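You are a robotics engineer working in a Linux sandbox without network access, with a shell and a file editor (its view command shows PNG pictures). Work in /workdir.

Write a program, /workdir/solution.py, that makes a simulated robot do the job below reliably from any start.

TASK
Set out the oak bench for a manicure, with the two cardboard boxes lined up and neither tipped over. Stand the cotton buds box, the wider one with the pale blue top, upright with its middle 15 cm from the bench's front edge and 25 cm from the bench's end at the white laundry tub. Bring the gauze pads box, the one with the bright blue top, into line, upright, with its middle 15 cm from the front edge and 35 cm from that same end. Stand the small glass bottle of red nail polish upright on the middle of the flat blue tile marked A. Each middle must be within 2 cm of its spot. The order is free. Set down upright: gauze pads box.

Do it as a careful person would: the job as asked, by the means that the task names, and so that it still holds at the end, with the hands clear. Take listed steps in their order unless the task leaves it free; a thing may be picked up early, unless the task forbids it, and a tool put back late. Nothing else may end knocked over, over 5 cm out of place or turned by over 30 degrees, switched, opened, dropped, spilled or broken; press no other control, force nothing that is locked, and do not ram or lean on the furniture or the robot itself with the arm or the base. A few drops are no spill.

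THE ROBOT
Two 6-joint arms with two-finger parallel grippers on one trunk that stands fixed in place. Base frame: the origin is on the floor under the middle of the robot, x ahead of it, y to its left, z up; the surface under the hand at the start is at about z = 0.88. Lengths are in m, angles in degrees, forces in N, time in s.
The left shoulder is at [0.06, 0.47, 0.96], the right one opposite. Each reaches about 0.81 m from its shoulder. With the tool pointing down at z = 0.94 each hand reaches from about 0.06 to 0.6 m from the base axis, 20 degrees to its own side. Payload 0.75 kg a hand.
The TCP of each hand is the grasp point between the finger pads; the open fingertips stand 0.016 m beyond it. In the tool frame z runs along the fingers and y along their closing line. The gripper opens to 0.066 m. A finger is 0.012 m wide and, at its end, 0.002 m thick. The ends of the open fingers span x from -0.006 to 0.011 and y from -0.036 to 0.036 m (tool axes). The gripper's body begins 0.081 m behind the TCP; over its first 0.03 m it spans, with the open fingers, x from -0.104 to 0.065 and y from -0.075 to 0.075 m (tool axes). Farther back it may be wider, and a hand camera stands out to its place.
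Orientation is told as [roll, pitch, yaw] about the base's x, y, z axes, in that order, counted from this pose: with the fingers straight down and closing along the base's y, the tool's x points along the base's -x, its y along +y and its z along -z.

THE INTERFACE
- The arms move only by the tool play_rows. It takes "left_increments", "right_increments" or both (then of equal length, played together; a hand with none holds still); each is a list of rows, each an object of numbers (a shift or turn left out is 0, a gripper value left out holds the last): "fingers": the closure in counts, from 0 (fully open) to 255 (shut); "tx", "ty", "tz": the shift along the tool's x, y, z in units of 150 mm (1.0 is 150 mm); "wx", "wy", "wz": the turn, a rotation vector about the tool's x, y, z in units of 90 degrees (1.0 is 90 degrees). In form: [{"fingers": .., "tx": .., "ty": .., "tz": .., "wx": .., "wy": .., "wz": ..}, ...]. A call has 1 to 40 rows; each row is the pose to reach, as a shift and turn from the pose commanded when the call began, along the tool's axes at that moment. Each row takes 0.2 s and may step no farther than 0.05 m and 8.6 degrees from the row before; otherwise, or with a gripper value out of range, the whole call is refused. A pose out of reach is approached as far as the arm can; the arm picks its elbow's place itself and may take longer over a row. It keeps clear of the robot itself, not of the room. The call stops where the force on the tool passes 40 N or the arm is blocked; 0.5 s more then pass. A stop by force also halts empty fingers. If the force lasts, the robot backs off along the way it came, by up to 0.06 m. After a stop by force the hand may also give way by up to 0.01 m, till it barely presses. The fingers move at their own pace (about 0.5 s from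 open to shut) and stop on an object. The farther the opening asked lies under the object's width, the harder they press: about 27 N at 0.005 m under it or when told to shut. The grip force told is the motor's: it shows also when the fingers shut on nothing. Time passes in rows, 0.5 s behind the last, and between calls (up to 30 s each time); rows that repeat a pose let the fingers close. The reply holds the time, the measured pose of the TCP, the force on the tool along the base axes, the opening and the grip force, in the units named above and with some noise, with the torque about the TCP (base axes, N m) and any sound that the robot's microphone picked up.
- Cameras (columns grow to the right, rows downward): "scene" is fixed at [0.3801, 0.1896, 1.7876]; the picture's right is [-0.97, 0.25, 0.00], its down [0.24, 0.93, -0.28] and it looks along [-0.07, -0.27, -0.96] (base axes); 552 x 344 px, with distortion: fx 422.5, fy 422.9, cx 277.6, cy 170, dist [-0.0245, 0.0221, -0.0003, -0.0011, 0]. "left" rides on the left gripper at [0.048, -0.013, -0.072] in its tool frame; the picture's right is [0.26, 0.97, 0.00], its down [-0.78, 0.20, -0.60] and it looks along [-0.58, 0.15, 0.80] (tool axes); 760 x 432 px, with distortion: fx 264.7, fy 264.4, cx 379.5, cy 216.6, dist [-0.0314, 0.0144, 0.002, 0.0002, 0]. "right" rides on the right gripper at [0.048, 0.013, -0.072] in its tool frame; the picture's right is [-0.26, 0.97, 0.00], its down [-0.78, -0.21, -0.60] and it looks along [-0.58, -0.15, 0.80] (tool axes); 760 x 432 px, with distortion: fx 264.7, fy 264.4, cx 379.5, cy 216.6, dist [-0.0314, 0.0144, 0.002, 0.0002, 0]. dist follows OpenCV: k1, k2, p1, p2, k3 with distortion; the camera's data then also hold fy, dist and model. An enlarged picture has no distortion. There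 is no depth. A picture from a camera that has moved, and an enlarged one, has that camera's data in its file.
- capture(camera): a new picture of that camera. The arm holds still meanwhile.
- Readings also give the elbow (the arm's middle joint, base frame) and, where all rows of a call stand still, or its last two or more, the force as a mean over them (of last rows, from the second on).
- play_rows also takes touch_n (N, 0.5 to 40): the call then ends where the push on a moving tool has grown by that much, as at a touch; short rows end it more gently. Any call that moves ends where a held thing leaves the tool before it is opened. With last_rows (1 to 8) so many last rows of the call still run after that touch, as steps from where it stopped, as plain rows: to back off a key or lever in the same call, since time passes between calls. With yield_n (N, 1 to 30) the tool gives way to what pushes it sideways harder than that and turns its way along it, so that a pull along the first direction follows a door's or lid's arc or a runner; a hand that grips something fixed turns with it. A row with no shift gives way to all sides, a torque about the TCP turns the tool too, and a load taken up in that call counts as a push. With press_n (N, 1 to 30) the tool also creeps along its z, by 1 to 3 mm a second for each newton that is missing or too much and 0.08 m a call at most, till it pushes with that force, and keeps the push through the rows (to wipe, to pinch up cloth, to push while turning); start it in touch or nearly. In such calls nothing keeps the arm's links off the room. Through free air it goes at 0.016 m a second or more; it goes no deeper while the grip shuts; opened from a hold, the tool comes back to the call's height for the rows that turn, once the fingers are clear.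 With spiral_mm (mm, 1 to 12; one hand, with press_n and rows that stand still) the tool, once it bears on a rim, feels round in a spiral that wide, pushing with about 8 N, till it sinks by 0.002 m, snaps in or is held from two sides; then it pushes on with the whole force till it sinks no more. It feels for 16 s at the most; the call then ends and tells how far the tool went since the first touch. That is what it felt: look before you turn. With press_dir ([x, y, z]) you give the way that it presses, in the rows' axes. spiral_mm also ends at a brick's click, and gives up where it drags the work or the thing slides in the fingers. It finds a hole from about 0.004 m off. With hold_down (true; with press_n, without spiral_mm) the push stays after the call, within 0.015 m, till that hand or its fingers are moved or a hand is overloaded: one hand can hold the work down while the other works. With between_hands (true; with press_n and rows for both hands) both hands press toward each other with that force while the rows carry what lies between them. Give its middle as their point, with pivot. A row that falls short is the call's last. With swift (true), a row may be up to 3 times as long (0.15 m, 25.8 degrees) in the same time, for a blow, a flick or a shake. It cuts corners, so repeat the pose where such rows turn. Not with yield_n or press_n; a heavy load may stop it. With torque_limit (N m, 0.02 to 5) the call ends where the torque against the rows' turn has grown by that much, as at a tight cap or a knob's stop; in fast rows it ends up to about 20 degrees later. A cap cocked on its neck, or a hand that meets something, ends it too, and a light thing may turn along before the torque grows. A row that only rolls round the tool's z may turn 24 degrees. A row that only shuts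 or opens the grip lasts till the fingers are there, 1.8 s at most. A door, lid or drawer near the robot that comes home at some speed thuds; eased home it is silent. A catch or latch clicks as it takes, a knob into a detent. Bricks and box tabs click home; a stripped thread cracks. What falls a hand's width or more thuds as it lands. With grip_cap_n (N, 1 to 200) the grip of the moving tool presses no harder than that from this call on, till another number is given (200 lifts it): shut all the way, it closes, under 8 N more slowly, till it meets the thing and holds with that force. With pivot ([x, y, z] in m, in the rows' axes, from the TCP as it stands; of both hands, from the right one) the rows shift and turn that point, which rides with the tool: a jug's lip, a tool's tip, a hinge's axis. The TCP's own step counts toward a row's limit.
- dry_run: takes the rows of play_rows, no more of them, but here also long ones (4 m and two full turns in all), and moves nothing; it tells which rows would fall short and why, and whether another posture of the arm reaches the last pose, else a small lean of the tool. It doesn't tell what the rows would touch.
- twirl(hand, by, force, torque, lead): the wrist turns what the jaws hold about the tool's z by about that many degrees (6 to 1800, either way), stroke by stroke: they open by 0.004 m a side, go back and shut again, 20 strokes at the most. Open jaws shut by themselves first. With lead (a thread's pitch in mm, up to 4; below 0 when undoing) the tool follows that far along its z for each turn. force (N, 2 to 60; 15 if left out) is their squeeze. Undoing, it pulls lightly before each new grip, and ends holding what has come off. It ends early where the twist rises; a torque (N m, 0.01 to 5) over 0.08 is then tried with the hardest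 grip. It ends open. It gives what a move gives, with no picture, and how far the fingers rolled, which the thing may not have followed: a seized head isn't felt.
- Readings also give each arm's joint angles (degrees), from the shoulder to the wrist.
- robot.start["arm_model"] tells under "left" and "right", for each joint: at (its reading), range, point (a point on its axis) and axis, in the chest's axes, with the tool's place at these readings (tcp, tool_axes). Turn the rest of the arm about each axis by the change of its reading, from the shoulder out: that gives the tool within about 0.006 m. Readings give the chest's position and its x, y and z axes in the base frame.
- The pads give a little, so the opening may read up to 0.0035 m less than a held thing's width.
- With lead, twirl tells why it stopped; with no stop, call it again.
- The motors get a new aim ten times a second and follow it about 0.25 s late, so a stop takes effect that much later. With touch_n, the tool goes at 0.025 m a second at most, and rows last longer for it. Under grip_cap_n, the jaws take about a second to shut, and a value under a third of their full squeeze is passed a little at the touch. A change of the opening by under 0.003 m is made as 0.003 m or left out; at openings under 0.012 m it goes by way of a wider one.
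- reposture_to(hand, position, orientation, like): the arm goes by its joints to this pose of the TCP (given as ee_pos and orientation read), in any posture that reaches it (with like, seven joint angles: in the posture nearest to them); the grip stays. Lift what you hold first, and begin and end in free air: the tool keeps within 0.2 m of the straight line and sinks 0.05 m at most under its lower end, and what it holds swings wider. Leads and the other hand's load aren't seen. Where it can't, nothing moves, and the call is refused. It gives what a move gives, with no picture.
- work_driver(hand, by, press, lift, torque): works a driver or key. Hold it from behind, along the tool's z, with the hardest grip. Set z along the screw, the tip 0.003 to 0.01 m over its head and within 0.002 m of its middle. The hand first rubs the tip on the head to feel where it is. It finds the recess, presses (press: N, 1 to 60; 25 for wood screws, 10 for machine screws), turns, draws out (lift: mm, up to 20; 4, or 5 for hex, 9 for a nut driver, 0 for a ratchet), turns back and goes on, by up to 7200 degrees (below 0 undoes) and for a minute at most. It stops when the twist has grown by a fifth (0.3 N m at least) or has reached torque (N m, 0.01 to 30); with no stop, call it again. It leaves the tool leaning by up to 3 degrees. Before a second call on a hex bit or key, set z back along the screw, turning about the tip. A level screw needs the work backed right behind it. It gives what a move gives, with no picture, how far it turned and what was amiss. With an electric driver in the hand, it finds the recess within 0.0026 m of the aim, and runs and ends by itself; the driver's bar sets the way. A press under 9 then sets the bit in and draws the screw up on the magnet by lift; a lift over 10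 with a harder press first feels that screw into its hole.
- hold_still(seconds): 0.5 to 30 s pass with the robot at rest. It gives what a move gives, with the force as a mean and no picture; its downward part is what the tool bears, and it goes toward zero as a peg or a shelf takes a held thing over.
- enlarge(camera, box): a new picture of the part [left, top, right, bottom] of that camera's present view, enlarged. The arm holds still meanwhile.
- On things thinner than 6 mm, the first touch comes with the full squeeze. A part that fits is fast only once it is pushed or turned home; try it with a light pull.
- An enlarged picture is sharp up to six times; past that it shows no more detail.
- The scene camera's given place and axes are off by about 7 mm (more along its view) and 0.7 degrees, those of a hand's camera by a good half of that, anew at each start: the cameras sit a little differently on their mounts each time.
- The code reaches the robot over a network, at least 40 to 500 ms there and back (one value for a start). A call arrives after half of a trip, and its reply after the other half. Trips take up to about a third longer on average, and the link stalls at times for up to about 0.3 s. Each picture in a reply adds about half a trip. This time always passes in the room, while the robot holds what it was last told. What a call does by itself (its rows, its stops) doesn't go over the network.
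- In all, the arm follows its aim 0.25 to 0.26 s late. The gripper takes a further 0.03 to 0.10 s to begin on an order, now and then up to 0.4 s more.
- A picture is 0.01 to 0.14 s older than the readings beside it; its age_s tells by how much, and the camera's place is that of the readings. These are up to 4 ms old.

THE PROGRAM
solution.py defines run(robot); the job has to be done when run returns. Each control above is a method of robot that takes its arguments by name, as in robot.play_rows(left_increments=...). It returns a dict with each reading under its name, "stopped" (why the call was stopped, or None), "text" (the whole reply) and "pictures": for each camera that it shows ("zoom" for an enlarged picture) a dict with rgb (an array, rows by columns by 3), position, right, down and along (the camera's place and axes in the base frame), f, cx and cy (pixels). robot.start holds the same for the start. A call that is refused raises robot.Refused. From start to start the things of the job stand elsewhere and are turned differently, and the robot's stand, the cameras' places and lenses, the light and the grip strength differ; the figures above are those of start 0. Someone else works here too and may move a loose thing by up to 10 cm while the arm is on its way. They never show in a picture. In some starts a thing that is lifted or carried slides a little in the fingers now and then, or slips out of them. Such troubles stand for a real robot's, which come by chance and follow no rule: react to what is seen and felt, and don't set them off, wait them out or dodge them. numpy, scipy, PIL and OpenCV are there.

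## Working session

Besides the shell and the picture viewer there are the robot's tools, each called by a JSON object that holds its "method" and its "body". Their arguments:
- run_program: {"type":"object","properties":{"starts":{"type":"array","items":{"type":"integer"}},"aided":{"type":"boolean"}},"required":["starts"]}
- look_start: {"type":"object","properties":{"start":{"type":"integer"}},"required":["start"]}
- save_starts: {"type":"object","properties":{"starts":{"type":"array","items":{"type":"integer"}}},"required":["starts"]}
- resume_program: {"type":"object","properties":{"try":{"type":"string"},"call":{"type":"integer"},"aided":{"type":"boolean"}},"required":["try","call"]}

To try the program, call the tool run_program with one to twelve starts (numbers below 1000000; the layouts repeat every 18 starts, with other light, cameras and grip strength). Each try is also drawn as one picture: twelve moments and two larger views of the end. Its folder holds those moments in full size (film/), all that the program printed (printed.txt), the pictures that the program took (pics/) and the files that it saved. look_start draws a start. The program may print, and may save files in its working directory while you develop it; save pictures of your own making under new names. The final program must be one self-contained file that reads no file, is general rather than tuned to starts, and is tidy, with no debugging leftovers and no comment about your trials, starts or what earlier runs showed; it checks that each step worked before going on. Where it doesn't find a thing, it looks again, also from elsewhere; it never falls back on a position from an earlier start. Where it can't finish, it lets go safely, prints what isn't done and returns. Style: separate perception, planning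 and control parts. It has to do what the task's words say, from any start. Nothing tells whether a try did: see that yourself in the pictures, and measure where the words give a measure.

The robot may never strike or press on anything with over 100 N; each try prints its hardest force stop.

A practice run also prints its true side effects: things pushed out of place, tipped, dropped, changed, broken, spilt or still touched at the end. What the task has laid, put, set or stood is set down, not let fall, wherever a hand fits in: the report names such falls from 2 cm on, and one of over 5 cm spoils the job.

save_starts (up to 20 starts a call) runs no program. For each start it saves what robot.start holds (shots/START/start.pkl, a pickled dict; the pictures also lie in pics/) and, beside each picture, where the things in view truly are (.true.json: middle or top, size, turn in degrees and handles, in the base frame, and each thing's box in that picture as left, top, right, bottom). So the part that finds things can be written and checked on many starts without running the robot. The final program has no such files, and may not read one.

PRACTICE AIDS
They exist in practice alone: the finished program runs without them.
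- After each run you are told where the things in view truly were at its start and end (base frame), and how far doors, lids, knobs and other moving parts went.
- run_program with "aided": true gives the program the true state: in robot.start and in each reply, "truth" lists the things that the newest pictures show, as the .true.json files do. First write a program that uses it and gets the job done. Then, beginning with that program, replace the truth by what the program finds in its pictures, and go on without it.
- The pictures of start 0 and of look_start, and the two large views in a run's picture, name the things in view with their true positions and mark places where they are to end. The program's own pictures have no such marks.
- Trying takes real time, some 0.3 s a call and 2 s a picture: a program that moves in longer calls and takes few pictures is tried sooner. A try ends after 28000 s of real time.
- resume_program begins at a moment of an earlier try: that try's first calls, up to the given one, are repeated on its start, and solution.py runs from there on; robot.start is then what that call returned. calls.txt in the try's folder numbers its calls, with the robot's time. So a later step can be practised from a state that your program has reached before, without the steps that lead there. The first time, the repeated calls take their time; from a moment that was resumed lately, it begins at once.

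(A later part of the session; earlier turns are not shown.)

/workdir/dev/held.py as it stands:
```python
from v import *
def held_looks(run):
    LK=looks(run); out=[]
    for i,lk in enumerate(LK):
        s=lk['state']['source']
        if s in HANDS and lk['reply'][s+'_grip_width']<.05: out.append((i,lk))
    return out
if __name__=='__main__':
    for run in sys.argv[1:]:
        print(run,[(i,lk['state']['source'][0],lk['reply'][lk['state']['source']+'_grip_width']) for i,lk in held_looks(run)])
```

```bash
cd /workdir && cat src/10_picture.py
```

```text
# ---------------------------------------------------------------------------------------------
# Perception: pictures and outlines
# ---------------------------------------------------------------------------------------------

OAK_CHROMA = np.array([0.18, -0.33])
NEAREST = 0.012
LEAST_POINTS = 10


def ramp(values, low, high):
    return np.clip((values - low) / (high - low), 0.0, 1.0).astype(np.float32)


class Picture:
    """An undistorted picture with its colour cues, each a map of values from 0 to 1."""

    def __init__(self, data):
        axes = np.array([data["right"], data["down"], data["along"]], float).T
        self.given = Frame(np.array(data["position"], float), Rotation.from_matrix(axes).as_matrix())
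        self.focal = np.array([data["f"], data.get("fy", data["f"])])
        self.centre = np.array([data["cx"], data["cy"]])
        rgb = np.ascontiguousarray(data["rgb"], np.float32)
        self.height, self.width = rgb.shape[:2]
        self.clear = np.ones(rgb.shape[:2], np.float32)
        if "dist" in data:
            rgb = self._undistorted(rgb, np.array(data["dist"], float))
        self.rgb = cv2.GaussianBlur(rgb, (0, 0), 0.7)
        self.cues = self._colour_cues()

    def _undistorted(self, rgb, dist):
        lens = np.array([[self.focal[0], 0, self.centre[0]], [0, self.focal[1], self.centre[1]], [0, 0, 1]])
        maps = cv2.initUndistortRectifyMap(lens, dist, None, lens, (self.width, self.height), cv2.CV_32F)
        self.clear = cv2.remap(self.clear, *maps, cv2.INTER_NEAREST)
        return cv2.remap(rgb, *maps, cv2.INTER_LINEAR, borderMode=cv2.BORDER_REPLICATE)

    def _colour_cues(self):
        """Colour classes, after the oak in view has been used to balance colour and exposure."""
        logs = np.log(self.rgb + 8)
        chroma = np.dstack([logs[..., 0] - logs[..., 1], logs[..., 2] - logs[..., 1]])
        level = self.rgb.max(axis=2)
        oak = (np.abs(chroma - OAK_CHROMA) < [0.13, 0.13]).all(axis=2) & (level > 110)
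        oak_level = 190.0
        if oak.mean() > 0.03:
            chroma += np.clip(OAK_CHROMA - np.median(chroma[oak], axis=0), -0.08, 0.08)
            oak_level = np.median(level[oak])
        redness, blueness = chroma[..., 0], chroma[..., 1] - chroma[..., 0]
        level = level / oak_level
        lit = ramp(level, 0.22, 0.40)
        bright = ramp(-redness, 0.17, 0.32) * ramp(level, 0.12, 0.25)
        cool = np.maximum(ramp(blueness, -0.42, -0.14) * lit, bright)
        return {"red": ramp(redness, 0.40, 0.70) * ramp(level, 0.15, 0.30),
                "bright": bright,
                "pale": ramp(blueness, -0.02, 0.06) * (1 - bright) * ramp(level, 0.45, 0.60),
                "cool": cool,
                "pale outline": cool - 0.5 * bright,
                "bright outline": 0.5 * cool + 0.5 * bright,
                "oak": ramp(level * (1 - np.exp(blueness)), 0.05, 0.30),
                "bare": (np.abs(chroma - OAK_CHROMA) < [0.14, 0.17]).all(axis=2).astype(np.float32),
                "dark": 1 - ramp(level, 0.30, 0.60)}

    def project(self, camera, points):
        own = camera.to_own(points)
        return own[..., :2] / np.maximum(own[..., 2:], 1e-4) * self.focal + self.centre

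    def sample(self, image, pixels):
        """Values of a map at pixels of any shape; zero outside the picture."""
        flat = np.clip(pixels, -9, 9999).reshape(-1, 2).astype(np.float32)
        padded = np.vstack([flat, np.zeros((-len(flat) % 256 or 256, 2), np.float32)]).reshape(-1, 256, 2)
        values = cv2.remap(image, padded, None, cv2.INTER_LINEAR)
        return values.reshape(-1, *image.shape[2:])[:len(flat)].reshape(*pixels.shape[:-1], *image.shape[2:])

    def hull_mask(self, camera, points, margin):
        """The pixels that a convex body covers, and `margin` pixels round them."""
        mask = np.zeros((self.height, self.width), np.uint8)
        own = camera.to_own(points)
        ahead, behind = own[own[:, 2] >= NEAREST], own[own[:, 2] < NEAREST]
        if len(ahead):
            cuts = [a + (b - a) * (a[2] - NEAREST) / (a[2] - b[2]) for a in ahead for b in behind]
            pixels = self.project(camera, camera.to_base(np.vstack([ahead, *cuts])))
            hull = cv2.convexHull(np.round(pixels).astype(np.int32))
            cv2.fillConvexPoly(mask, hull, 1)
            cv2.polylines(mask, [hull], True, 1, max(1, 2 * margin))
        return mask.astype(np.float32)

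    def without(self, camera, bodies, margin):
        """This picture with some convex bodies masked out."""
        masked = copy.copy(self)
        for points in bodies:
            masked.clear = masked.clear * (1 - self.hull_mask(camera, points, margin))
        return masked


@dataclass(eq=False)
class Outline:
    """Points on a body's edges, each with the direction that leads out of it as the eye sees it.

    Going outward, the named cue falls; with no cue, the colour changes in some way.
    """
    points: np.ndarray
    outward: np.ndarray
    cue: str


def outline_along(segments, eye, inner, cue, spacing):
    points, tangents = [np.zeros((0, 3))], [np.zeros((0, 3))]
    for a, b in segments:
        count = max(1, round(np.linalg.norm(b - a) / spacing))
        points.append(a + np.outer((np.arange(count) + 0.5) / count, b - a))
        tangents.append(np.tile(b - a, (count, 1)))
    points = np.vstack(points)
    outward = unit(np.cross(np.vstack(tangents), points - eye))
    outward *= np.sign(np.sum(outward * (points - inner), axis=1))[:, None]
    return Outline(points, outward, cue)


def rim(points, eye):
    """Index pairs of the edges that bound a convex body as the eye sees it."""
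    rays = unit(points - eye)
    ahead = unit(rays.mean(axis=0))
    across = np.linalg.svd(ahead[None])[2][1:]
    flat = rays @ across.T / np.maximum(rays @ ahead, 0.02)[:, None]
    hull = cv2.convexHull(flat.astype(np.float32), returnPoints=False).ravel()
    return list(zip(hull, np.roll(hull, -1)))


def silhouette(points, eye, cue, spacing):
    segments = [(points[i], points[j]) for i, j in rim(points, eye)]
    return outline_along(segments, eye, points.mean(axis=0), cue, spacing)


def box_creases(thing, eye, spacing):
    """The edges between two faces of a box that both face the eye."""
    points, middle = corners(thing), UP * thing.size[2] / 2
    half = np.array(thing.size) / 2
    facing = np.sign(eye - middle) * (np.abs(eye - middle) - half > 0.04 * np.linalg.norm(eye - middle))
    sides = np.sign(points - middle)
    segments = [(points[i], points[j]) for i, j in itertools.combinations(range(8), 2)
                if np.sum((sides[i] == sides[j]) & (sides[i] == facing)) == 2]
    return outline_along(segments, eye, middle, None, spacing)


def bottle_outlines(eye):
    """The red body's rim where the cap leaves it free, and the cap's top."""
    sight = unit(eye - UP * 0.03)
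    glass_mirrors_bench = sight[2] > np.cos(np.radians(35))
    body = silhouette(rings([BOTTLE_SHOULDER] if glass_mirrors_bench else BOTTLE_BODY, 32), eye, "red", 0.003)
    rays = body.points[:, None] + np.linspace(0, 0.08, 41)[:, None] * unit(eye - body.points)[:, None]
    covered = ((np.linalg.norm(rays[..., :2], axis=2) < 0.0115) & (rays[..., 2] > BOTTLE_BODY[-1][1])
               & (rays[..., 2] < BOTTLE.size[2] + 0.002)).any(axis=1)
    outlines = [Outline(body.points[~covered], body.outward[~covered], "red")]
    if unit(eye - UP * BOTTLE.size[2])[2] > 0.4:
        outlines.append(silhouette(rings(BOTTLE_CAP[-1:], 16), eye, "cool", 0.004))
    return outlines


def thing_outlines(thing, eye):
    """The outlines of a thing in its own frame, for an eye given in that frame."""
    if thing.shape == "bottle":
        return bottle_outlines(eye)
    if thing.shape == "tile":
        return [silhouette(corners(thing), eye, "bright", 0.004)]
    return [silhouette(corners(thing), eye, thing.colour + " outline", 0.004), box_creases(thing, eye, 0.004)]


def bench_outline(eye, edge):
    """The front edge (0) or the end (1) of the bench, whose frame lies at the corner between them."""
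    corner = -UP * BENCH_THICKNESS * (eye[edge] < 0)
    far = ([0.0, 0.95, 0.0], [0.42, 0.0, 0.0])[edge]
    return outline_along([(corner, corner + far)], eye, np.array([0.3, 0.5, 0.0]), "oak", 0.008)


def colour_spots(thing):
    """Points in the thing's own frame at which its colour shows from above."""
    length, width, height = thing.size
    if thing.shape == "bottle":
        return rings([(0.0125, BOTTLE_SHOULDER[1])], 12)
    if thing.shape == "tile":
        return rings([(0.021, height)], 12)
    return np.array([[x * length, y * width, height] for x in np.linspace(-0.4, 0.4, 5) for y in (-0.3, 0.0, 0.3)])


@dataclass(eq=False)
class Edges:
    """Where the points of an outline were found: a pixel on the edge, and the edge's normal."""
    points: np.ndarray
    pixels: np.ndarray
    normals: np.ndarray
    slack: np.ndarray
    in_view: int

    def only(self, chosen):
        return Edges(self.points[chosen], self.pixels[chosen], self.normals[chosen], self.slack[chosen], self.in_view)


def trace(picture, camera, frame, outline, reach):
    """Looks across an outline for its edge, up to `reach` times each point's slack away."""
    points = frame.to_base(outline.points)
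    depth = camera.to_own(points)[:, 2]
    pixels = picture.project(camera, points)
    keep = (depth > 2 * NEAREST) & (picture.sample(picture.clear, pixels) > 0.99)
    points, depth, pixels = points[keep], depth[keep], pixels[keep]
    outward = outline.outward[keep] @ frame.axes.T
    tangent = np.cross(outward, points - camera.origin)
    along = unit(picture.project(camera, points + 1e-4 * unit(tangent)) - pixels)
    normals = along[:, ::-1] * [1, -1]
    normals *= np.sign(np.sum(normals * (picture.project(camera, points + 1e-4 * outward) - pixels), axis=1))[:, None]
    slack = 0.8 + 0.0005 * picture.focal[0] / depth
    if not len(points):
        return Edges(outline.points[keep], pixels, normals, slack, 0)

    span = int(np.ceil(reach * slack.max())) + 5
    offsets = np.arange(-span, span + 1.0)
    across = pixels[:, None] + offsets[:, None] * normals[:, None]
    colours = picture.sample(picture.rgb, across)
    change = np.linalg.norm(np.roll(colours, -1, axis=1) - np.roll(colours, 1, axis=1), axis=2)

    def mean_at(values, shifts):
        return np.mean([np.roll(values, -shift, axis=1) for shift in shifts], axis=0)

    if outline.cue:
        cue = picture.sample(picture.cues[outline.cue], across)
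        step = mean_at(cue, (-3, -2, -1)) - mean_at(cue, (1, 2, 3))
        score = np.where(step > 0.25, step * np.sqrt(change), 0.0)
    else:
        score = np.where(change > 9, np.sqrt(change), 0.0)
    nearness = 1 - 0.5 * (offsets / (reach * slack[:, None])) ** 2
    score *= np.where(nearness >= 0.5, nearness, 0.0)
    score *= mean_at(picture.sample(picture.clear, across), (-2, 0, 2)) > 0.99

    rows, best = np.arange(len(points)), score.argmax(axis=1)
    found = score[rows, best] > 0
    window = np.clip(best[:, None] + np.arange(-2, 3), 0, 2 * span)
    weights = change[rows[:, None], window] ** 3 + 1e-9
    shift = np.sum(weights * offsets[window], axis=1) / weights.sum(axis=1)
    pixels = pixels + shift[:, None] * normals
    return Edges(outline.points[keep], pixels, normals, slack, len(points)).only(found)


def misses(picture, camera, frame, edges):
    """How far each point's image lies from its edge, in units of its slack."""
    gaps = picture.project(camera, frame.to_base(edges.points)) - edges.pixels
    return np.sum(gaps * edges.normals, axis=1) / edges.slack


def contrast(picture, camera, frame, outlines, shifts, probe, least):
    """For each shift of a body: the mean fall of the cues across its outlines.

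    The mean is taken over at least `least` points, so that a body barely in view scores low.
    """
    total, count = 0.0, 0.0
    for outline in outlines:
        if outline.cue and len(outline.points):
            points = frame.to_base(outline.points)
            pixel = np.linalg.norm(points - camera.origin, axis=1, keepdims=True) / picture.focal[0]
            step = outline.outward @ frame.axes.T * np.maximum(probe, 2.5 * pixel)
            sides = [picture.project(camera, side + shifts[:, None]) for side in (points - step, points + step)]
            seen = picture.sample(picture.clear, sides[0]) * picture.sample(picture.clear, sides[1])
            inner, outer = (picture.sample(picture.cues[outline.cue], side) for side in sides)
            total, count = total + np.sum((inner - outer) * seen, axis=1), count + seen.sum(axis=1)
    return total / np.maximum(count, least)


def best_pose(picture, camera, thing, foot, middle, shifts, yaws):
    """The (score, pose) among shifts from `middle` and yaws that suits the picture best."""
    shifts = np.column_stack([shifts, np.zeros(len(shifts))])
    best = (-np.inf, None)
    for yaw in yaws:
        frame = standing([*middle, yaw], foot)
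        outlines = [Outline(o.points[::2], o.outward[::2], o.cue)
                    for o in thing_outlines(thing, frame.to_own(camera.origin))]
        least = 0.5 * sum(len(o.points) for o in outlines if o.cue)
        spots = picture.project(camera, frame.to_base(colour_spots(thing)) + shifts[:, None])
        seen = picture.sample(picture.clear, spots)
        colour = (picture.sample(picture.cues[thing.colour], spots) * seen).sum(axis=1) / np.maximum(seen.sum(axis=1), 4)
        scores = np.minimum(colour, 0.8) * (0.2 + contrast(picture, camera, frame, outlines, shifts, 0.004, least))
        k = scores.argmax()
        best = max(best, (scores[k], np.array([*(middle + shifts[k, :2]), yaw])), key=lambda found: found[0])
    return best


def nearest_fit(picture, camera, thing, foot, pose):
    """The pose within a centimetre or so of `pose` at which the thing's outline shows best."""
    frame = standing(pose, foot)
    outlines = thing_outlines(thing, frame.to_own(camera.origin))
    shifts = lattice(span(0.012, 0.002), span(0.012, 0.002), [0.0])
    least = 0.25 * sum(len(outline.points) for outline in outlines if outline.cue)
    scores = contrast(picture, camera, frame, outlines, shifts, 0.003, least) - 5 * np.linalg.norm(shifts, axis=1)
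    return pose + shifts[scores.argmax()]


def likely_poses(picture, camera, thing, tile, region):
    """Poses within region = (x0, y0, x1, y1) at which the thing may be standing, best first."""
    cell = 0.004
    xs, ys = np.arange(region[0], region[2], cell), np.arange(region[1], region[3], cell)
    cells = lattice(xs, ys, [BENCH_Z + colour_spots(thing)[0, 2]]).reshape(len(xs), len(ys), 3)
    pixels = picture.project(camera, cells)
    coloured = picture.sample(picture.cues[thing.colour] * picture.clear, pixels) > 0.5
    patches = cv2.morphologyEx(coloured.astype(np.uint8), cv2.MORPH_CLOSE, np.ones((3, 3), np.uint8))
    count, labels, stats, _ = cv2.connectedComponentsWithStats(patches)
    smallest = {"box": 40, "tile": 25, "bottle": 4}[thing.shape]
    period = SYMMETRY[thing.shape]
    found = []
    for label in sorted(range(1, count), key=lambda k: -stats[k, cv2.CC_STAT_AREA])[:5]:
        if stats[label, cv2.CC_STAT_AREA] < smallest:
            break
        patch = (labels == label).astype(np.uint8)
        middle = cells[patch > 0][:, :2].mean(axis=0)
        places = cells[cv2.dilate(patch, np.ones((7, 7), np.uint8)) > 0][:, :2]
        places = places[np.argsort(np.linalg.norm(places - middle, axis=1))[:1500]]
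        foot = foot_height(thing, middle, tile)
        _, pose = best_pose(picture, camera, thing, foot, middle, places - middle, np.arange(0, period, np.radians(10)))
        foot = foot_height(thing, pose, tile)
        yaws = pose[2] + span(min(np.radians(7.5), period / 4), np.radians(2.5))
        found.append(best_pose(picture, camera, thing, foot, pose[:2], lattice(*[span(0.012, 0.002)] * 2), yaws))
    return [pose for score, pose in sorted(found, key=lambda f: -f[0]) if score > 0.22]


def likely_bench(picture, camera, pose, edge, play, twist):
    """The bench pose near `pose` at which its front edge (0) or its end (1) shows best, or None."""
    best = (0.4, None)
    for yaw in pose[2] + span(twist, np.radians(0.5)):
        frame = standing([pose[0], pose[1], yaw])
        outline = bench_outline(frame.to_own(camera.origin), edge)
        shifts = np.outer(span(play, 0.003), frame.axes[:, edge])
        scores = contrast(picture, camera, frame, [outline], shifts, 0.004, 16)
        k = scores.argmax()
        if scores[k] > best[0]:
            best = (scores[k], np.array([*(pose[:2] + shifts[k, :2]), yaw]))
    return best[1]


def locate_hand_camera(picture, tool):
    """The hand camera's frame in the tool frame, from where it sees the open fingertips, or None."""
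    camera, own = tool.inverse() @ picture.given, standing([0, 0, 0], 0)
    outlines = []
    for side in (-1, 1):
        a, b, c, d, e = tip = finger_corners(side, FULL_OPENING)[:5]
        segments = [(b + 0.08 * (a - b), b + 0.5 * (a - b)), (c, d), (d + 0.08 * (e - d), d + 0.5 * (e - d))]
        outlines.append(outline_along(segments, camera.origin, tip.mean(axis=0), "dark", 0.002))
    shifts = lattice(*[span(0.016, 0.002)] * 3)
    camera = camera.nudged(-shifts[contrast(picture, camera, own, outlines, shifts, 0.0015, 10).argmax()])
    for reach in (3, 2, 1.5):
        edges = [trace(picture, camera, own, outline, reach) for outline in outlines]
        if any(len(e.points) < 0.6 * len(o.points) for e, o in zip(edges, outlines)):
            return None

        def residuals(shift):
            return np.concatenate([misses(picture, camera.nudged(shift), own, e) for e in edges])

        fit = least_squares(residuals, np.zeros(3), loss="cauchy", f_scale=0.3, x_scale=0.001)
        camera = camera.nudged(fit.x)
    return camera if np.median(np.abs(fit.fun)) < 0.3 else None


def grip_in_view(picture, camera, thing, grip):
    """The grip on a held thing as the hand's camera shows it, or None if the thing does not show.

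    The thing may have slid from where `grip` has it, and swung between the pads. A change is
    a shift and a turn along the thing's axes; its other three parts only take up small errors.
    """
    held = grip.inverse()
    play = np.array([0.003, 0.001, 0.004, 0.015, 0.06, 0.015])

    def moved(change):
        return (Frame(np.zeros(3), turn(held.axes @ change[3:])) @ held).nudged(held.axes @ change[:3])

    def outlines_at(frame):
        return thing_outlines(thing, frame.to_own(camera.origin))[:2 if thing.shape == "box" else 1]

    def score(change):
        frame, shifts = moved(change), np.outer(span(0.004, 0.002), held.axes[:, 0])
        outlines = outlines_at(frame)
        least = 0.35 * len(outlines[0].points)
        return contrast(picture, camera, frame, outlines, shifts, 0.002, least).max() - 0.8 * abs(change[4])

    start = change = max(lattice([0], [0], np.arange(-0.036, 0.007, 0.003), [0], span(0.3, 0.1), [0]), key=score)
    for reach in (4, 3, 2):
        edges = [trace(picture, camera, moved(change), outline, reach) for outline in outlines_at(moved(change))]

        def residuals(step):
            miss = np.concatenate([misses(picture, camera, moved(change + step * play), e) for e in edges])
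            return np.concatenate([np.arcsinh(2 * miss) / 3, (change - start) / play + step])

        change = change + play * least_squares(residuals, np.zeros(6)).x
    found = np.sum(np.abs(misses(picture, camera, moved(change), edges[0])) < 1.3)
    if found < max(LEAST_POINTS, 0.5 * edges[0].in_view):
        return None
    return moved(change * [1, 0, 1, 0, 1, 0]).inverse()
```

```bash
cd /workdir && cat src/20_survey.py src/30_linkage.py; cat dev/build.sh dev/wrap.py
```

```text
# ---------------------------------------------------------------------------------------------
# Perception: one estimate of the bench, the things and the errors of cameras and hands
# ---------------------------------------------------------------------------------------------

BENCH = "bench"
BENCH_EDGES = ((BENCH, 0), (BENCH, 1))
UNKNOWN = np.diag([0.2, 0.2, 1.0]) ** 2
NEARBY = np.diag([0.01, 0.01, 0.1]) ** 2
WORK_REGION = (0.15, -0.65, 0.78, 0.60)
CELL = 0.01
GRID = np.stack(np.meshgrid(np.arange(WORK_REGION[0], WORK_REGION[2], CELL),
                            np.arange(WORK_REGION[1], WORK_REGION[3], CELL), indexing="ij"), axis=-1)
HAND_ERROR = np.diag([0.006] * 3 + [2.5 * DEGREE] * 3) ** 2


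@dataclass(eq=False)
class View:
    """A picture, the camera that took it and, for a hand's camera, the tool's reading."""
    picture: Picture
    source: str
    tool: Frame = None


@dataclass(eq=False)
class Sighting:
    """The edges of a thing, or one edge of the bench, as found in a picture.

    Of the `whole` number of points on its outline, some are in view and some of those were found.
    """
    part: object
    body: object
    foot: float
    pose: np.ndarray
    edges: list
    found: int = 0
    in_view: int = 0
    whole: int = 0

    @property
    def share(self):
        return self.found / max(self.in_view, 1)

    def shows(self, share_in_view, share_of_whole):
        return self.share >= share_in_view and self.found >= max(LEAST_POINTS, share_of_whole * self.whole)


class Survey:
    """A Kalman filter whose measurements are the edges found in pictures."""

    def __init__(self, scene_picture):
        along = scene_picture.given.axes[:, 2]
        scene = block_diag(0.007 ** 2 * np.eye(3) + 0.012 ** 2 * np.outer(along, along),
                           (0.6 * DEGREE) ** 2 * np.eye(3))
        blocks = {"scene": scene, "left": HAND_ERROR, "right": HAND_ERROR,
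                  BENCH: np.diag([0.2, 0.3, 0.1]) ** 2, **{thing: UNKNOWN for thing in THINGS}}
        ends = np.cumsum([len(block) for block in blocks.values()])
        self.at = {key: slice(end - len(blocks[key]), end) for key, end in zip(blocks, ends)}
        self.cov = block_diag(*blocks.values())
        self.mean = np.zeros(len(self.cov))
        self.mean[self.at[BENCH]] = [0.24, -0.45, 0.0]
        self.known = set()
        self.mounts = {}
        self.last_tools = {}
        self.clutter = np.zeros(GRID.shape[:2], bool)

    def pose(self, body):
        return self.mean[self.at[body]].copy() if body in self.known or body == BENCH else None

    def layout(self):
        return {thing: self.pose(thing) for thing in THINGS if thing in self.known}

    def frame(self, body):
        return placed(body, self.pose(body), self.layout())

    def true_tool(self, hand, tool, state=None):
        """Where a tool that reads `tool` truly is."""
        error = (self.mean if state is None else state)[self.at[hand]]
        return tool.nudged(error[:3], error[3:])

    def reading_for(self, hand, tool):
        """What a tool has to read in order to be truly at `tool`."""
        error = self.mean[self.at[hand]]
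        return tool.nudged(-error[:3], -error[3:])

    def camera(self, view, state):
        if view.source in HANDS:
            return self.true_tool(view.source, view.tool, state) @ self.mounts[view.source]
        error = state[self.at["scene"]]
        return view.picture.given.nudged(error[:3], error[3:])

    def forget(self, thing):
        self.known.discard(thing)
        self.cov = self._loosened(self.cov, thing)

    def expect(self, thing, pose):
        """Notes where a thing has been put, until a picture tells better."""
        self.known.add(thing)
        self.mean[self.at[thing]] = pose
        self.cov = self._loosened(self.cov, thing, NEARBY)

    def _loosened(self, cov, body, prior=UNKNOWN):
        cov, at = cov.copy(), self.at[body]
        cov[at, :] = cov[:, at] = 0.0
        cov[at, at] = prior
        return cov

    def _drift(self, hand, tool):
        """A hand's error changes with its posture, the more the farther it has gone."""
        last = self.last_tools.get(hand, tool)
        gone = np.linalg.norm(tool.origin - last.origin) + 0.2 * np.linalg.norm(rotvec_of(tool.axes @ last.axes.T))
        kept, at = np.exp(-(gone + 0.004) / 0.8), self.at[hand]
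        self.mean[at] *= kept
        self.cov[at, :] *= kept
        self.cov[:, at] *= kept
        self.cov[at, at] += (1 - kept ** 2) * HAND_ERROR
        self.last_tools[hand] = tool

    def _misses(self, view, state, sighting):
        camera, frame = self.camera(view, state), standing(state[self.at[sighting.body]], sighting.foot)
        return np.concatenate([misses(view.picture, camera, frame, edges) for edges in sighting.edges])

    def _solve(self, view, mean, cov, sightings, state, robust=True):
        """The most likely (state, covariance, cost), given a prior and some sightings."""
        prior = np.linalg.inv(cov)
        indices = np.arange(len(mean))
        for _ in range(4):
            information, gradient = prior.copy(), prior @ (state - mean)
            cost = (state - mean) @ gradient
            for sighting in sightings:
                used = np.concatenate([indices[self.at[view.source]], indices[self.at[sighting.body]]])
                miss = self._misses(view, state, sighting)
                slopes = np.column_stack([self._misses(view, state + 1e-6 * (indices == k), sighting) - miss
                                          for k in used]) / 1e-6
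                weights = (1 / (1 + (miss / 0.7) ** 2) if robust else np.ones(len(miss))) / 3
                information[np.ix_(used, used)] += slopes.T @ (slopes * weights[:, None])
                gradient[used] += slopes.T @ (weights * miss)
                cost += weights @ miss ** 2
            state = state - np.linalg.solve(information, gradient)
        return state, np.linalg.inv(information), cost

    def _sight(self, view, part, pose, prior):
        """Fits one thing or bench edge on its own, starting at `pose`, and tells how well it shows."""
        body = BENCH if part in BENCH_EDGES else part
        picture, at = view.picture, self.at[body]
        foot = foot_height(body, pose, self.pose(TILE))
        mean, cov = self.mean.copy(), self._loosened(self.cov, body, prior)
        mean[at] = pose
        state = mean
        for reach in (5, 3, 2):
            camera, frame = self.camera(view, state), standing(state[at], foot)
            eye = frame.to_own(camera.origin)
            outlines = [bench_outline(eye, part[1])] if body == BENCH else thing_outlines(body, eye)
            outlines = [outline for outline in outlines if outline.cue or reach < 5]
            edges = [trace(picture, camera, frame, outline, reach) for outline in outlines]
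            if sum(len(e.points) for e in edges) < LEAST_POINTS:
                break
            state, _, _ = self._solve(view, mean, cov, [Sighting(part, body, foot, pose, edges)], state)
        camera, frame = self.camera(view, state), standing(state[at], foot)
        edges = [e.only(np.abs(misses(picture, camera, frame, e)) < 1.0) for e in edges]
        cued = [(outline, e) for outline, e in zip(outlines, edges) if outline.cue]
        return Sighting(part, body, foot, state[at], edges, found=sum(len(e.points) for _, e in cued),
                        in_view=sum(e.in_view for _, e in cued), whole=sum(len(o.points) for o, _ in cued))

    def _sight_thing(self, view, thing):
        """Looks for a thing at its last place and, unless it plainly stands there, all round.

        Returns a sighting or None, and whether that last place is in view and empty.
        """
        picture, camera, old = view.picture, self.camera(view, self.mean), self.pose(thing)
        best, vacated = None, False
        if old is not None:
            foot = foot_height(thing, old, self.pose(TILE))
            near = self._sight(view, thing, nearest_fit(picture, camera, thing, foot, old), NEARBY)
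            vacated = near.in_view > max(2 * LEAST_POINTS, 0.3 * near.whole) and near.share < 0.25
            if near.shows(0.6, 0.2):
                best = near
        if camera.origin[2] > BENCH_Z + thing.size[2] + 0.02 and not (best and best.share > 0.88):
            region = WORK_REGION if old is None or vacated else (*(old[:2] - 0.2), *(old[:2] + 0.2))
            for pose in likely_poses(picture, camera, thing, self.pose(TILE), region)[:3]:
                if old is not None:
                    pose[2] = old[2] + wrap(pose[2] - old[2], SYMMETRY[thing.shape])
                found = self._sight(view, thing, pose, UNKNOWN)
                if found.shows(0.68, 0.45) and (best is None or found.found > 1.1 * best.found):
                    best = found
        return best, vacated

    def _sight_bench(self, view, edge, pose):
        part = (BENCH, edge)
        play = 0.05 if part in self.known else (0.14, 0.3)[edge]
        twist = (6 if view.source in HANDS or (BENCH, 0) not in self.known and edge == 0 else 1.5) * DEGREE
        pose = likely_bench(view.picture, self.camera(view, self.mean), pose, edge, play, twist)
        if pose is None:
            return None
        sighting = self._sight(view, part, pose, UNKNOWN)
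        return sighting if sighting.shows(0.6, 0.12) else None

    def _behind(self, view, layout, body):
        """The view with those things masked out that may stand between the camera and a body."""
        camera = self.camera(view, self.mean)
        ranges = {thing: np.linalg.norm(pose[:2] - camera.origin[:2]) for thing, pose in layout.items()}
        if body in (TILE, BENCH):
            before = [thing for thing in layout if thing is not body]
        else:
            before = [thing for thing in layout if thing is not TILE and ranges[thing] < ranges.get(body, 0.0)]
        hulls = [placed(thing, layout[thing], layout).to_base(corners(thing, 0.002)) for thing in before]
        return replace(view, picture=view.picture.without(camera, hulls, 2))

    def take_in(self, view, held=None):
        """Updates the estimate with a picture. Returns the things and bench edges seen in it."""
        if view.source in HANDS:
            self._drift(view.source, view.tool)
        layout, sightings = self.layout(), []
        for thing in (thing for thing in THINGS if thing is not held):
            sighting, vacated = self._sight_thing(self._behind(view, layout, thing), thing)
            if sighting:
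                layout[thing] = sighting.pose
                sightings.append(sighting)
            elif vacated:
                self.forget(thing)
        bare = self._behind(view, layout, BENCH)
        front = self._sight_bench(bare, 0, self.pose(BENCH))
        end = self._sight_bench(bare, 1, front.pose if front and (BENCH, 1) not in self.known else self.pose(BENCH))
        sightings += [sighting for sighting in (front, end) if sighting]
        self._absorb(view, sightings)
        if view.source == "scene":
            self._map_clutter(bare)
        return {sighting.part for sighting in sightings}

    def _map_clutter(self, view):
        """Notes the cells of the bench top at which something other than bare oak shows."""
        picture = view.picture
        pixels = picture.project(self.camera(view, self.mean), np.dstack([GRID, np.full(GRID.shape[:2], BENCH_Z)]))
        shown = picture.sample(picture.clear, pixels) > 0.99
        covered = (picture.sample(picture.cues["bare"], pixels) < 0.5) & shown
        covered = cv2.morphologyEx(covered.astype(np.uint8), cv2.MORPH_OPEN, np.ones((2, 2), np.uint8)) > 0
        self.clutter = np.where(shown, covered, self.clutter)

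    def _absorb(self, view, sightings):
        """Solves for all sightings together, dropping old places that no longer fit."""
        def solve(loose, used):
            mean, cov = self.mean.copy(), self.cov
            for sighting in loose:
                mean[self.at[sighting.body]] = sighting.pose
                cov = self._loosened(cov, sighting.body)
            return self._solve(view, mean, cov, used, mean, robust=False)

        loose = [s for s in sightings if s.body != BENCH and (s.body not in self.known or view.source == "scene")]
        best = solve(loose, sightings)
        while best[2] > 25:
            trials = [(solve(loose, [t for t in sightings if t is not s]) if s.body == BENCH
                       else solve(loose + [s], sightings), s) for s in sightings if s not in loose]
            trial, culprit = min(trials, key=lambda t: t[0][2], default=(best, None))
            if trial[2] > best[2] - 25:
                break
            best = trial
            if culprit.body == BENCH:
                sightings.remove(culprit)
            else:
                loose.append(culprit)
        self.mean, self.cov, self.cost = best
        self.known.update(sighting.part for sighting in sightings)


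def hand_view(survey, hand, data, reply, load=()):
    """A hand camera's picture, with the fingers and the load (given in the tool frame) masked out."""
    fingers = both_fingers(reply[hand + "_grip_width"])
    return View(Picture(data).without(survey.mounts[hand], [*fingers, *load], 4), hand, read_tool(reply, hand))


def scene_view(survey, data, reply, load=()):
    """A picture of the scene camera, with the arms and the load (given in the base frame) masked out."""
    view = View(Picture(data), "scene")
    cube = lattice(*[[-0.045, 0.045]] * 3)
    bodies = list(load)
    for hand in HANDS:
        tool = read_tool(reply, hand)
        bodies += [tool.to_base(block_corners(block)) for block in HAND_BLOCKS]
        bodies += [tool.to_base(finger) for finger in both_fingers(reply[hand + "_grip_width"])]
        bodies.append(np.vstack([reply[hand + "_elbow"] + cube, tool.to_base(UP * WRIST_Z) + cube]))
    margin = round(0.012 * view.picture.focal[0])
    return replace(view, picture=view.picture.without(survey.camera(view, survey.mean), bodies, margin))


# ---------------------------------------------------------------------------------------------
# Planning: what an arm can reach
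# ---------------------------------------------------------------------------------------------

WRIST_AXES = np.array([[0.0, 0.0, -1.0], [0.0, 1.0, 0.0], [1.0, 0.0, 0.0]])


def excess(amount, scale):
    """A cost that is zero up to zero and grows with the square beyond."""
    return (np.maximum(amount, 0.0) / scale) ** 2


class Linkage:
    """An arm with its elbow up. Its angles: swing, shoulder, elbow, forearm roll, wrist bend, tool roll."""

    def __init__(self, model, chest):
        self.shoulder, elbow, wrist = chest.to_base(np.array(model["point"])[[1, 3, 5]])
        self.upper_arm = np.linalg.norm(elbow - self.shoulder)
        self.forearm = np.linalg.norm(wrist - elbow)

    def stretch(self, tool):
        return np.linalg.norm(tool.to_base(UP * WRIST_Z) - self.shoulder)

    def angles(self, tool):
        x, y, z = tool.to_base(UP * WRIST_Z) - self.shoulder
        a, b = self.upper_arm, self.forearm
        elbow = np.arccos(np.clip((x * x + y * y + z * z - a * a - b * b) / (2 * a * b), -1, 1))
        swing = np.arctan2(y, x)
        shoulder = -np.arctan2(z, np.hypot(x, y)) - np.arctan2(b * np.sin(elbow), a + b * np.cos(elbow))
        m = (yawed(swing) @ pitched(shoulder + elbow)).T @ tool.axes @ WRIST_AXES
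        return np.array([swing, shoulder, elbow, np.arctan2(m[1, 0], -m[2, 0]),
                         np.arccos(np.clip(m[0, 0], -1, 1)), np.arctan2(m[0, 1], m[0, 2])])

    def tool(self, angles):
        swing, shoulder, elbow, forearm_roll, bend, tool_roll = angles
        upper, fore = yawed(swing) @ pitched(shoulder), yawed(swing) @ pitched(shoulder + elbow)
        wrist = self.shoulder + self.upper_arm * upper[:, 0] + self.forearm * fore[:, 0]
        axes = fore @ turn([forearm_roll, 0, 0]) @ pitched(bend) @ turn([tool_roll, 0, 0]) @ WRIST_AXES.T
        return Frame(wrist - WRIST_Z * axes[:, 2], axes)

    def strain(self, tool, lenient=False):
        """How awkward a pose is: about 0 where it is easy, infinite where it is out of the question."""
        stretch = self.stretch(tool)
        most_stretch, least_bend = (0.588, 11) if lenient else (0.58, 14)
        if not 0.2 < stretch < most_stretch:
            return np.inf
        forearm_roll, bend, tool_roll = self.angles(tool)[3:] / DEGREE
        if not least_bend < bend < 118 or abs(forearm_roll) > 95 or abs(tool_roll) > 150:
            return np.inf
        return (excess(stretch - 0.53, 0.035) + excess(30 - bend, 15)
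                + excess(abs(forearm_roll), 70) + excess(abs(tool_roll), 150))
#!/bin/bash
cd /workdir
if [ "$1" = final ]; then cat src/*.py > solution.py; else cat src/*.py dev/wrap.py > solution.py; fi
python -c "import runpy; runpy.run_path('solution.py')"


# ---- dev logging ----
import pickle as _pk, time as _tm, traceback as _tb
_LOG=[]; _TXT=[]
def _say(*a): _TXT.append(' '.join(str(x) for x in a))
_SH={COTTON:'c',GAUZE:'g',TILE:'t',BOTTLE:'b',(BENCH,0):'F',(BENCH,1):'E'}
class _Spy:
    def __init__(s,r): s._r=r; s.start=r.start; s.Refused=r.Refused; _LOG.append(('start',{},r.start)); s.n=0
    def __getattr__(s,n):
        def f(**k):
            s.n+=1
            r=getattr(s._r,n)(**k); _LOG.append((n,k,r))
            if n in('play_rows','reposture_to','hold_still'):
                h=k.get('hand') or ('left' if 'left_increments' in k else 'right')
                _say(f"  #{s.n} {n[:4]} {h[0]} n{len(k.get(h+'_increments',[]))} t{r['t']} p{r[h+'_ee_pos']} o{r[h+'_orientation']} F{r[h+'_force']} w{r[h+'_grip_width']} g{r[h+'_grasp_force']}",r['stopped'] or '',{a:b for a,b in r.items() if not a.startswith(('left_','right_','chest','left joints','right joints')) and a not in('t','text','stopped','pictures','truth')} or '')
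            return r
        return f
def _wrap(cls,name,post=None,pre=None):
    old=getattr(cls,name)
    def new(self,*a,**k):
        if pre: pre(self,*a,**k)
        r=old(self,*a,**k)
        if post: post(self,r,*a,**k)
        return r
    setattr(cls,name,new)
def _mm(v): return np.round(np.array(v)*1e3,1).tolist()
def _fol(self,r,tools,*a,**k): _say('     err',_mm(self.tool.origin-tools[-1].origin),np.round(rotvec_of(self.tool.axes@tools[-1].axes.T)/DEGREE,1).tolist())
_wrap(Arm,'follow',_fol)
def _tk(self,r,view,*a,**k):
    _LOG.append(('state',{},dict(mean=self.mean.copy(),cov=self.cov.copy(),known=[_SH[x] for x in self.known],seen=[_SH[x] for x in r],source=view.source,mounts={h:(m.origin,m.axes) for h,m in self.mounts.items()},clear=view.picture.clear>.5,clutter=self.clutter.copy())))
    e=self.mean[self.at[view.source]]
    _say(f"  look{sum(x[0]=='state' for x in _LOG)-1} {view.source} {''.join(sorted(_SH[x] for x in r))} cost{self.cost:.0f} e{_mm(e[:3])}{np.round(e[3:]/DEGREE,1).tolist()}",*[f"{_SH.get(b,'B')}({p[0]:.3f},{p[1]:.3f},{p[2]/DEGREE:.0f})" for b,p in [(BENCH,self.pose(BENCH)),*self.layout().items()]])
_wrap(Survey,'take_in',_tk)
_wrap(Planner,'next_move',lambda s,m,*a,**k:_say('PLAN',m and f"{m.thing.name} {m.hand} lean{np.degrees(np.arccos(-m.grip.axes[2,2])):.0f} grip{_mm(m.grip.origin)} {np.round(m.start,3)}->{np.round(m.end,3)} cost{m.cost:.1f} {m.to_goal}"))
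for _n in ('close_in','grasp','carry','set_down','clear_hands','survey_bench'): _wrap(Job,_n,pre=(lambda n:lambda *a,**k:_say(n.upper()))(_n))
_giv=grip_in_view
def grip_in_view(p,c,t,g):
    r=_giv(p,c,t,g); _say('  HOLD',r and f"{_mm(r.origin-g.origin)} {np.round(rotvec_of(r.axes@g.axes.T)/DEGREE,1).tolist()}"); return r
_print=print
def print(*a): _say('PRINT',*a); _print(*a)
_run=run
def run(robot):
    t=_tm.process_time()
    try: _run(_Spy(robot))
    except Exception: _say(_tb.format_exc()); _print(_tb.format_exc()[-300:])
    finally:
        _say('cpu',_tm.process_time()-t)
        open('trace.txt','w').write('\n'.join(_TXT)+'\n'); _pk.dump(_LOG,open('log.pkl','wb'))
```

```bash
cd /workdir && ls runs | tail -30; ls runs/011_start52 runs/011_start52/film; cat runs/011_start52/calls.txt | sed -n 20,60p; cat dev/held2.py
```

```text
008_start1
008_start6
009_start11
009_start16
009_start2
009_start3
009_start4
009_start8
010_start11
010_start2
010_start43
010_start45
010_start46
010_start48
010_start49
010_start50
010_start51
010_start8
011_start52
011_start53
011_start54
011_start55
011_start56
011_start57
011_start58
011_start59
011_start60
011_start61
011_start62
011_start65
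runs/011_start52:
calls.txt
film
film.png
log.pkl
pics
printed.txt
solution.py
trace.txt

runs/011_start52/film:
00_0s.png
01_21s.png
02_56s.png
03_72s.png
04_101s.png
05_124s.png
06_169s.png
07_206s.png
08_248s.png
09_288s.png
10_334s.png
11_386s.png
20 38.2 s capture
21 43.5 s play_rows
22 43.5 s capture
23 45.6 s play_rows
24 45.6 s capture
25 48.1 s play_rows
26 48.2 s capture
27 52.8 s play_rows
28 54.5 s play_rows
29 55.5 s play_rows
30 55.5 s capture
31 56.0 s capture
32 58.8 s play_rows
33 59.1 s capture
34 59.6 s capture
35 61.4 s play_rows
36 61.4 s capture
37 62.9 s play_rows
38 63.7 s reposture_to
39 65.0 s play_rows
40 67.6 s play_rows
41 72.2 s play_rows
42 72.3 s capture
43 72.5 s enlarge
44 76.2 s play_rows
45 76.3 s capture
46 80.1 s play_rows
47 83.2 s play_rows
48 83.3 s capture
49 86.7 s play_rows
50 90.0 s play_rows
51 90.1 s capture
52 93.7 s play_rows
53 97.3 s play_rows
54 97.4 s capture
55 101.2 s play_rows
56 104.8 s play_rows
57 104.8 s capture
58 108.7 s play_rows
59 114.0 s play_rows
60 114.1 s capture
from held import *
ims=[]
for a in sys.argv[1:]:
    run,i=a.split(':'); lk=looks(run)[int(i)]
    m=np.ascontiguousarray(lk['data']['rgb'][...,::-1]); cv2.putText(m,a,(5,25),0,.8,(0,255,255),2); ims.append(cv2.resize(m,None,fx=.7,fy=.7,interpolation=cv2.INTER_AREA))
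cv2.imwrite('t.png',mont(ims,3))
```

```bash
cd /workdir/dev && sed -n 1,95p ../runs/011_start52/trace.txt | cut -c1-220; python held2.py 011_start52:12 011_start52:14 011_start52:16; cat ../runs/011_start52/printed.txt | head -20
```

```text
  look0 scene EFbcgt cost12 e[2.7, 0.7, 14.9][-0.1, -0.4, -0.0] B(0.262,-0.325,1) c(0.451,0.168,90) g(0.426,0.311,96) b(0.548,-0.009,-0) t(0.638,0.116,69)
  look1 left cg cost18 e[-0.7, -3.3, 1.7][2.4, -2.4, -1.4] B(0.265,-0.317,1) c(0.453,0.173,90) g(0.431,0.314,91) b(0.550,-0.003,-0) t(0.640,0.120,68)
  look2 right EFbt cost9 e[-0.7, -1.9, 1.9][2.1, 0.3, -0.1] B(0.266,-0.314,1) c(0.454,0.175,90) g(0.431,0.315,91) b(0.550,-0.002,14) t(0.640,0.122,68)
CLEAR_HANDS
SURVEY_BENCH
  #1 repo l n0 t2.2 p[0.393, 0.3249, 1.0456] o[0.4, 0.6, -0.1] F[0.3, 0.8, 4.7] w0.066 g0.0  
  #2 play l n11 t5.0 p[0.3, 0.4996, 1.1202] o[0.0, 0.2, 0.0] F[0.7, -0.6, -9.6] w0.066 g0.1  
     err [0.0, -0.4, 0.2] [0.0, 0.2, 0.0]
  #3 repo r n0 t5.8 p[0.2836, -0.063, 1.0752] o[-0.9, 0.5, 0.2] F[-0.5, -1.8, 3.2] w0.066 g0.1  
  #4 play r n16 t9.6 p[0.2785, -0.4198, 1.1199] o[0.1, 0.2, 0.0] F[10.9, 3.8, 6.7] w0.066 g0.1  
     err [-1.5, 0.2, -0.1] [0.1, 0.2, -0.0]
  look3 scene EFbcgt cost15 e[2.8, 7.1, 13.0][-0.1, -0.6, -0.0] B(0.266,-0.318,1) c(0.455,0.174,90) g(0.432,0.314,91) b(0.552,-0.002,-14) t(0.642,0.121,68)
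PLAN nail polish bottle left lean50 grip[0.0, 0.0, 52.0] [ 0.552 -0.002 -0.765]->[ 0.642  0.121 -0.54 ] cost1.7 True
CLOSE_IN
  #6 play l n22 t14.9 p[0.4994, 0.047, 1.0002] o[-5.1, -49.4, -38.6] F[2.1, -3.1, 6.6] w0.066 g0.1  
     err [-1.7, -0.4, -1.4] [0.3, 0.2, -0.0]
  look4 left Ebt cost22 e[-3.5, -10.8, 0.7][1.9, -4.4, -0.8] B(0.270,-0.316,1) c(0.456,0.178,91) g(0.432,0.318,91) b(0.553,0.001,-1) t(0.645,0.127,70)
  #8 play l n6 t17.1 p[0.5265, 0.0411, 0.9718] o[-6.5, -47.7, -38.5] F[-16.4, 12.2, -1.7] w0.066 g0.0  
     err [-0.0, -0.2, -3.1] [0.2, 0.1, -0.3]
  look5 left Ebt cost12 e[-3.3, -9.9, 1.2][2.1, -4.3, -0.7] B(0.270,-0.317,1) c(0.456,0.178,91) g(0.432,0.318,91) b(0.554,0.000,-6) t(0.645,0.127,70)
  #10 play l n8 t19.6 p[0.557, 0.0127, 0.9292] o[-6.5, -47.8, -37.9] F[-17.8, 17.3, -0.8] w0.066 g0.0  
     err [0.1, 2.5, -1.6] [0.3, 0.1, 0.3]
  look6 left Ebt cost9 e[-2.9, -9.1, 0.7][1.9, -3.8, -2.2] B(0.270,-0.318,1) c(0.456,0.178,91) g(0.432,0.319,91) b(0.554,0.000,-7) t(0.646,0.127,70)
  #12 play l n2 t20.9 p[0.5575, 0.0089, 0.9311] o[-6.3, -48.7, -37.0] F[-16.5, 15.6, 0.5] w0.066 g0.0  
     err [0.9, -0.3, -0.2] [-0.3, -0.2, -0.2]
GRASP
  #13 play l n2 t25.6 p[0.5592, 0.0072, 0.9337] o[-6.2, -49.3, -36.7] F[-0.9, 1.0, 3.0] w0.0157 g8.8  
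CARRY
  #14 play l n5 t27.3 p[0.5608, 0.0075, 0.9563] o[-6.0, -49.0, -36.5] F[-2.6, 2.5, -10.0] w0.0156 g7.8  
     err [1.9, 0.6, -2.4] [0.3, 0.2, 0.4]
  HOLD [-1.5, 0.0, 20.4] [-0.0, 2.5, 0.0]
  look7 left E cost0 e[-2.8, -8.7, 0.7][1.8, -3.7, -2.1] B(0.270,-0.318,1) c(0.456,0.178,91) g(0.432,0.319,91) t(0.646,0.127,70)
PRINT Setback: the nail polish bottle no longer shows where the fingers took it.
CLEAR_HANDS
SET_DOWN
  #16 play l n5 t29.4 p[0.5637, 0.004, 0.9536] o[-5.6, -47.2, -36.8] F[-19.2, 17.9, -1.7] w0.0155 g8.4  
     err [0.9, -1.4, 2.5] [-0.3, -0.3, 0.1]
  #17 play l n2 t30.8 p[0.5631, 0.0045, 0.9494] o[-5.5, -46.6, -36.9] F[-6.6, 4.4, 1.9] w0.066 g0.0  
  #18 play l n10 t33.4 p[0.5157, 0.0513, 1.0266] o[-5.8, -47.1, -36.9] F[16.3, -14.7, 0.1] w0.066 g0.1  
     err [-0.5, 0.8, 2.1] [-0.5, -0.3, -0.2]
SURVEY_BENCH
  #19 play l n21 t38.2 p[0.2981, 0.4989, 1.1178] o[-0.1, 0.1, 0.1] F[0.7, -1.2, -10.1] w0.066 g0.1  
     err [-1.9, -1.1, -2.2] [-0.1, 0.1, 0.1]
  look8 scene EFbcgt cost11 e[4.5, 12.2, 19.3][-0.2, -0.7, 0.4] B(0.270,-0.319,1) c(0.457,0.177,90) g(0.432,0.318,91) b(0.562,-0.002,-33) t(0.645,0.126,69)
PLAN nail polish bottle left lean50 grip[0.0, 0.0, 52.0] [ 0.562 -0.002 -0.755]->[ 0.645  0.126 -0.531] cost2.7 True
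CLOSE_IN
  #21 play l n22 t43.5 p[0.516, 0.0536, 1.0047] o[-5.4, -48.7, -37.0] F[2.1, -1.6, 6.5] w0.066 g0.1  
     err [1.9, -0.5, 2.1] [-0.1, -0.4, 0.0]
  look9 left Ebt cost8 e[-2.7, -8.9, 2.2][2.0, -4.0, -1.4] B(0.270,-0.319,1) c(0.457,0.178,90) g(0.433,0.319,91) b(0.562,-0.003,-45) t(0.646,0.126,69)
  #23 play l n6 t45.6 p[0.5346, 0.0336, 0.9755] o[-6.4, -48.4, -37.0] F[-15.8, 12.7, -1.3] w0.066 g0.0  
     err [0.9, -1.2, 2.1] [-0.2, -0.1, 0.0]
  look10 left Ebt cost9 e[-2.1, -10.2, 1.8][2.1, -4.1, -1.0] B(0.270,-0.319,1) c(0.457,0.178,90) g(0.433,0.319,91) b(0.562,-0.003,-48) t(0.646,0.127,69)
  #25 play l n8 t48.1 p[0.5633, 0.0075, 0.929] o[-6.1, -47.8, -37.8] F[-20.8, 15.9, -0.8] w0.066 g0.2  
     err [-0.3, 0.2, -1.2] [0.5, 0.1, -0.2]
  look11 left Eb cost2 e[-2.2, -8.8, 1.7][2.1, -3.9, -1.0] B(0.270,-0.319,1) c(0.457,0.178,90) g(0.433,0.319,91) b(0.562,-0.003,-49) t(0.646,0.127,69)
GRASP
  #27 play l n2 t52.8 p[0.5644, 0.0077, 0.9287] o[-6.2, -47.6, -37.7] F[-11.9, 8.7, 0.0] w0.0157 g8.5  
CARRY
  #28 play l n5 t54.5 p[0.5614, 0.0071, 0.9389] o[-6.3, -45.9, -37.6] F[-1.4, 3.3, -9.8] w0.0157 g8.9  
     err [-1.7, 0.8, -14.8] [1.0, 1.4, 0.0]
  #29 play l n2 t55.5 p[0.5632, 0.0055, 0.9548] o[-5.7, -47.9, -38.1] F[15.7, -13.0, -2.3] w0.0157 g8.8  
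     err [0.1, -0.8, 1.1] [0.1, -0.4, -0.0]
  HOLD [-0.5, 0.0, 0.0] [-0.0, 0.4, -0.0]
  look12 left E cost0 e[-2.1, -8.5, 1.7][2.0, -3.9, -1.0] B(0.270,-0.319,1) c(0.457,0.178,90) g(0.433,0.319,91) t(0.646,0.127,69)
  look13 scene EFcgt cost6 e[4.6, 12.8, 21.1][-0.2, -0.7, 0.3] B(0.270,-0.319,1) c(0.457,0.178,90) g(0.433,0.319,91) t(0.646,0.126,69)
  #32 play l n10 t58.8 p[0.6226, 0.0856, 0.951] o[-5.2, -46.4, -30.3] F[21.9, -14.3, -2.3] w0.0157 g8.8  
     err [-1.0, 0.9, -2.7] [0.3, -0.0, -0.0]
  HOLD [-0.6, 0.0, 0.1] [-0.0, 0.3, 0.0]
  look14 left Et cost2 e[0.6, -7.5, 2.3][2.5, -3.6, -1.2] B(0.270,-0.319,1) c(0.457,0.178,90) g(0.432,0.319,91) t(0.646,0.126,69)
  look15 scene EFgt cost2 e[4.2, 13.0, 21.1][-0.2, -0.7, 0.4] B(0.270,-0.319,1) c(0.457,0.178,90) g(0.432,0.319,91) t(0.646,0.125,71)
  #35 play l n5 t61.4 p[0.6283, 0.0962, 0.9529] o[-5.8, -46.9, -28.6] F[22.5, -14.7, -0.3] w0.0131 g0.1  
     err [0.9, -1.0, -0.3] [0.2, 0.1, -0.3]
  HOLD None
  look16 left Et cost2 e[0.5, -8.0, 1.7][2.5, -3.6, -0.9] B(0.270,-0.319,1) c(0.457,0.178,90) g(0.432,0.319,91) t(0.645,0.127,66)
PRINT Setback: the nail polish bottle no longer shows where the fingers took it.
CLEAR_HANDS
SET_DOWN
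  #37 play l n9 t62.9 p[0.6282, 0.0968, 0.9534] o[-6.7, -47.1, -27.5] F[0.6, -1.7, -0.3] w0.0 g18.4 stopped in row 1 (left hand): the held thing left the tool; the commanded pose is now the measured one {'stopped in row 
  #38 repo l n0 t63.7 p[0.628, 0.0966, 0.9483] o[-6.7, -46.6, -27.5] F[1.7, -1.9, 4.0] w0.0 g18.0  
  #39 play l n2 t65.0 p[0.6274, 0.097, 0.9462] o[-6.7, -46.4, -27.5] F[1.9, -1.0, 4.8] w0.066 g0.0  
  #40 play l n10 t67.6 p[0.5765, 0.1368, 1.0223] o[-6.9, -46.5, -27.1] F[18.6, -12.0, -0.2] w0.066 g0.1  
     err [1.7, 0.6, 1.0] [-0.2, -0.0, 0.3]
SURVEY_BENCH
  #41 play l n20 t72.2 p[0.2983, 0.4986, 1.1208] o[-0.1, -0.4, -0.4] F[0.0, -1.7, -9.9] w0.066 g0.0  
     err [-1.7, -1.4, 0.8] [-0.1, -0.4, -0.4]
  look17 scene EFcgt cost11 e[3.9, 14.0, 21.5][-0.2, -0.7, 0.4] B(0.270,-0.320,1) c(0.457,0.178,91) g(0.432,0.319,91) t(0.652,0.137,54)
  look18 scene EFcgt cost12 e[3.8, 13.7, 20.1][-0.2, -0.7, 0.3] B(0.270,-0.319,1) c(0.457,0.178,91) g(0.433,0.319,91) t(0.652,0.138,55)
  #44 play r n15 t76.2 p[0.3301, -0.25, 1.1201] o[-0.4, 0.4, -70.2] F[-11.4, -10.4, -13.2] w0.066 g0.0  
     err [0.1, 0.0, 0.1] [0.2, 0.5, -0.2]
  look19 right EF cost1 e[1.6, -0.6, 2.5][1.1, -1.1, 0.3] B(0.269,-0.319,1) c(0.457,0.178,91) g(0.433,0.319,91) t(0.652,0.138,55)
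  #46 play r n15 t80.1 p[0.2808, -0.4202, 1.119] o[0.1, 0.2, -0.1] F[6.0, 3.3, 2.7] w0.066 g0.1  
     err [0.8, -0.2, -1.0] [0.1, 0.2, -0.1]
  #47 play r n13 t83.2 p[0.3001, -0.1504, 1.1207] o[-0.2, 0.1, -0.1] F[-10.0, -16.5, -14.3] w0.066 g0.0  
     err [0.1, -0.4, 0.7] [-0.2, 0.1, -0.1]
  look20 right EFc cost4 e[2.3, -1.0, 5.9][1.8, 0.1, 0.1] B(0.268,-0.318,1) c(0.457,0.179,91) g(0.433,0.319,91) t(0.652,0.138,55)
Setback: the nail polish bottle no longer shows where the fingers took it.
Setback: the nail polish bottle no longer shows where the fingers took it.
Setback: the cotton buds box no longer shows where the fingers took it.
Setback: the cotton buds box no longer shows where the fingers took it.
Not done: the nail polish bottle is not on its spot.
```

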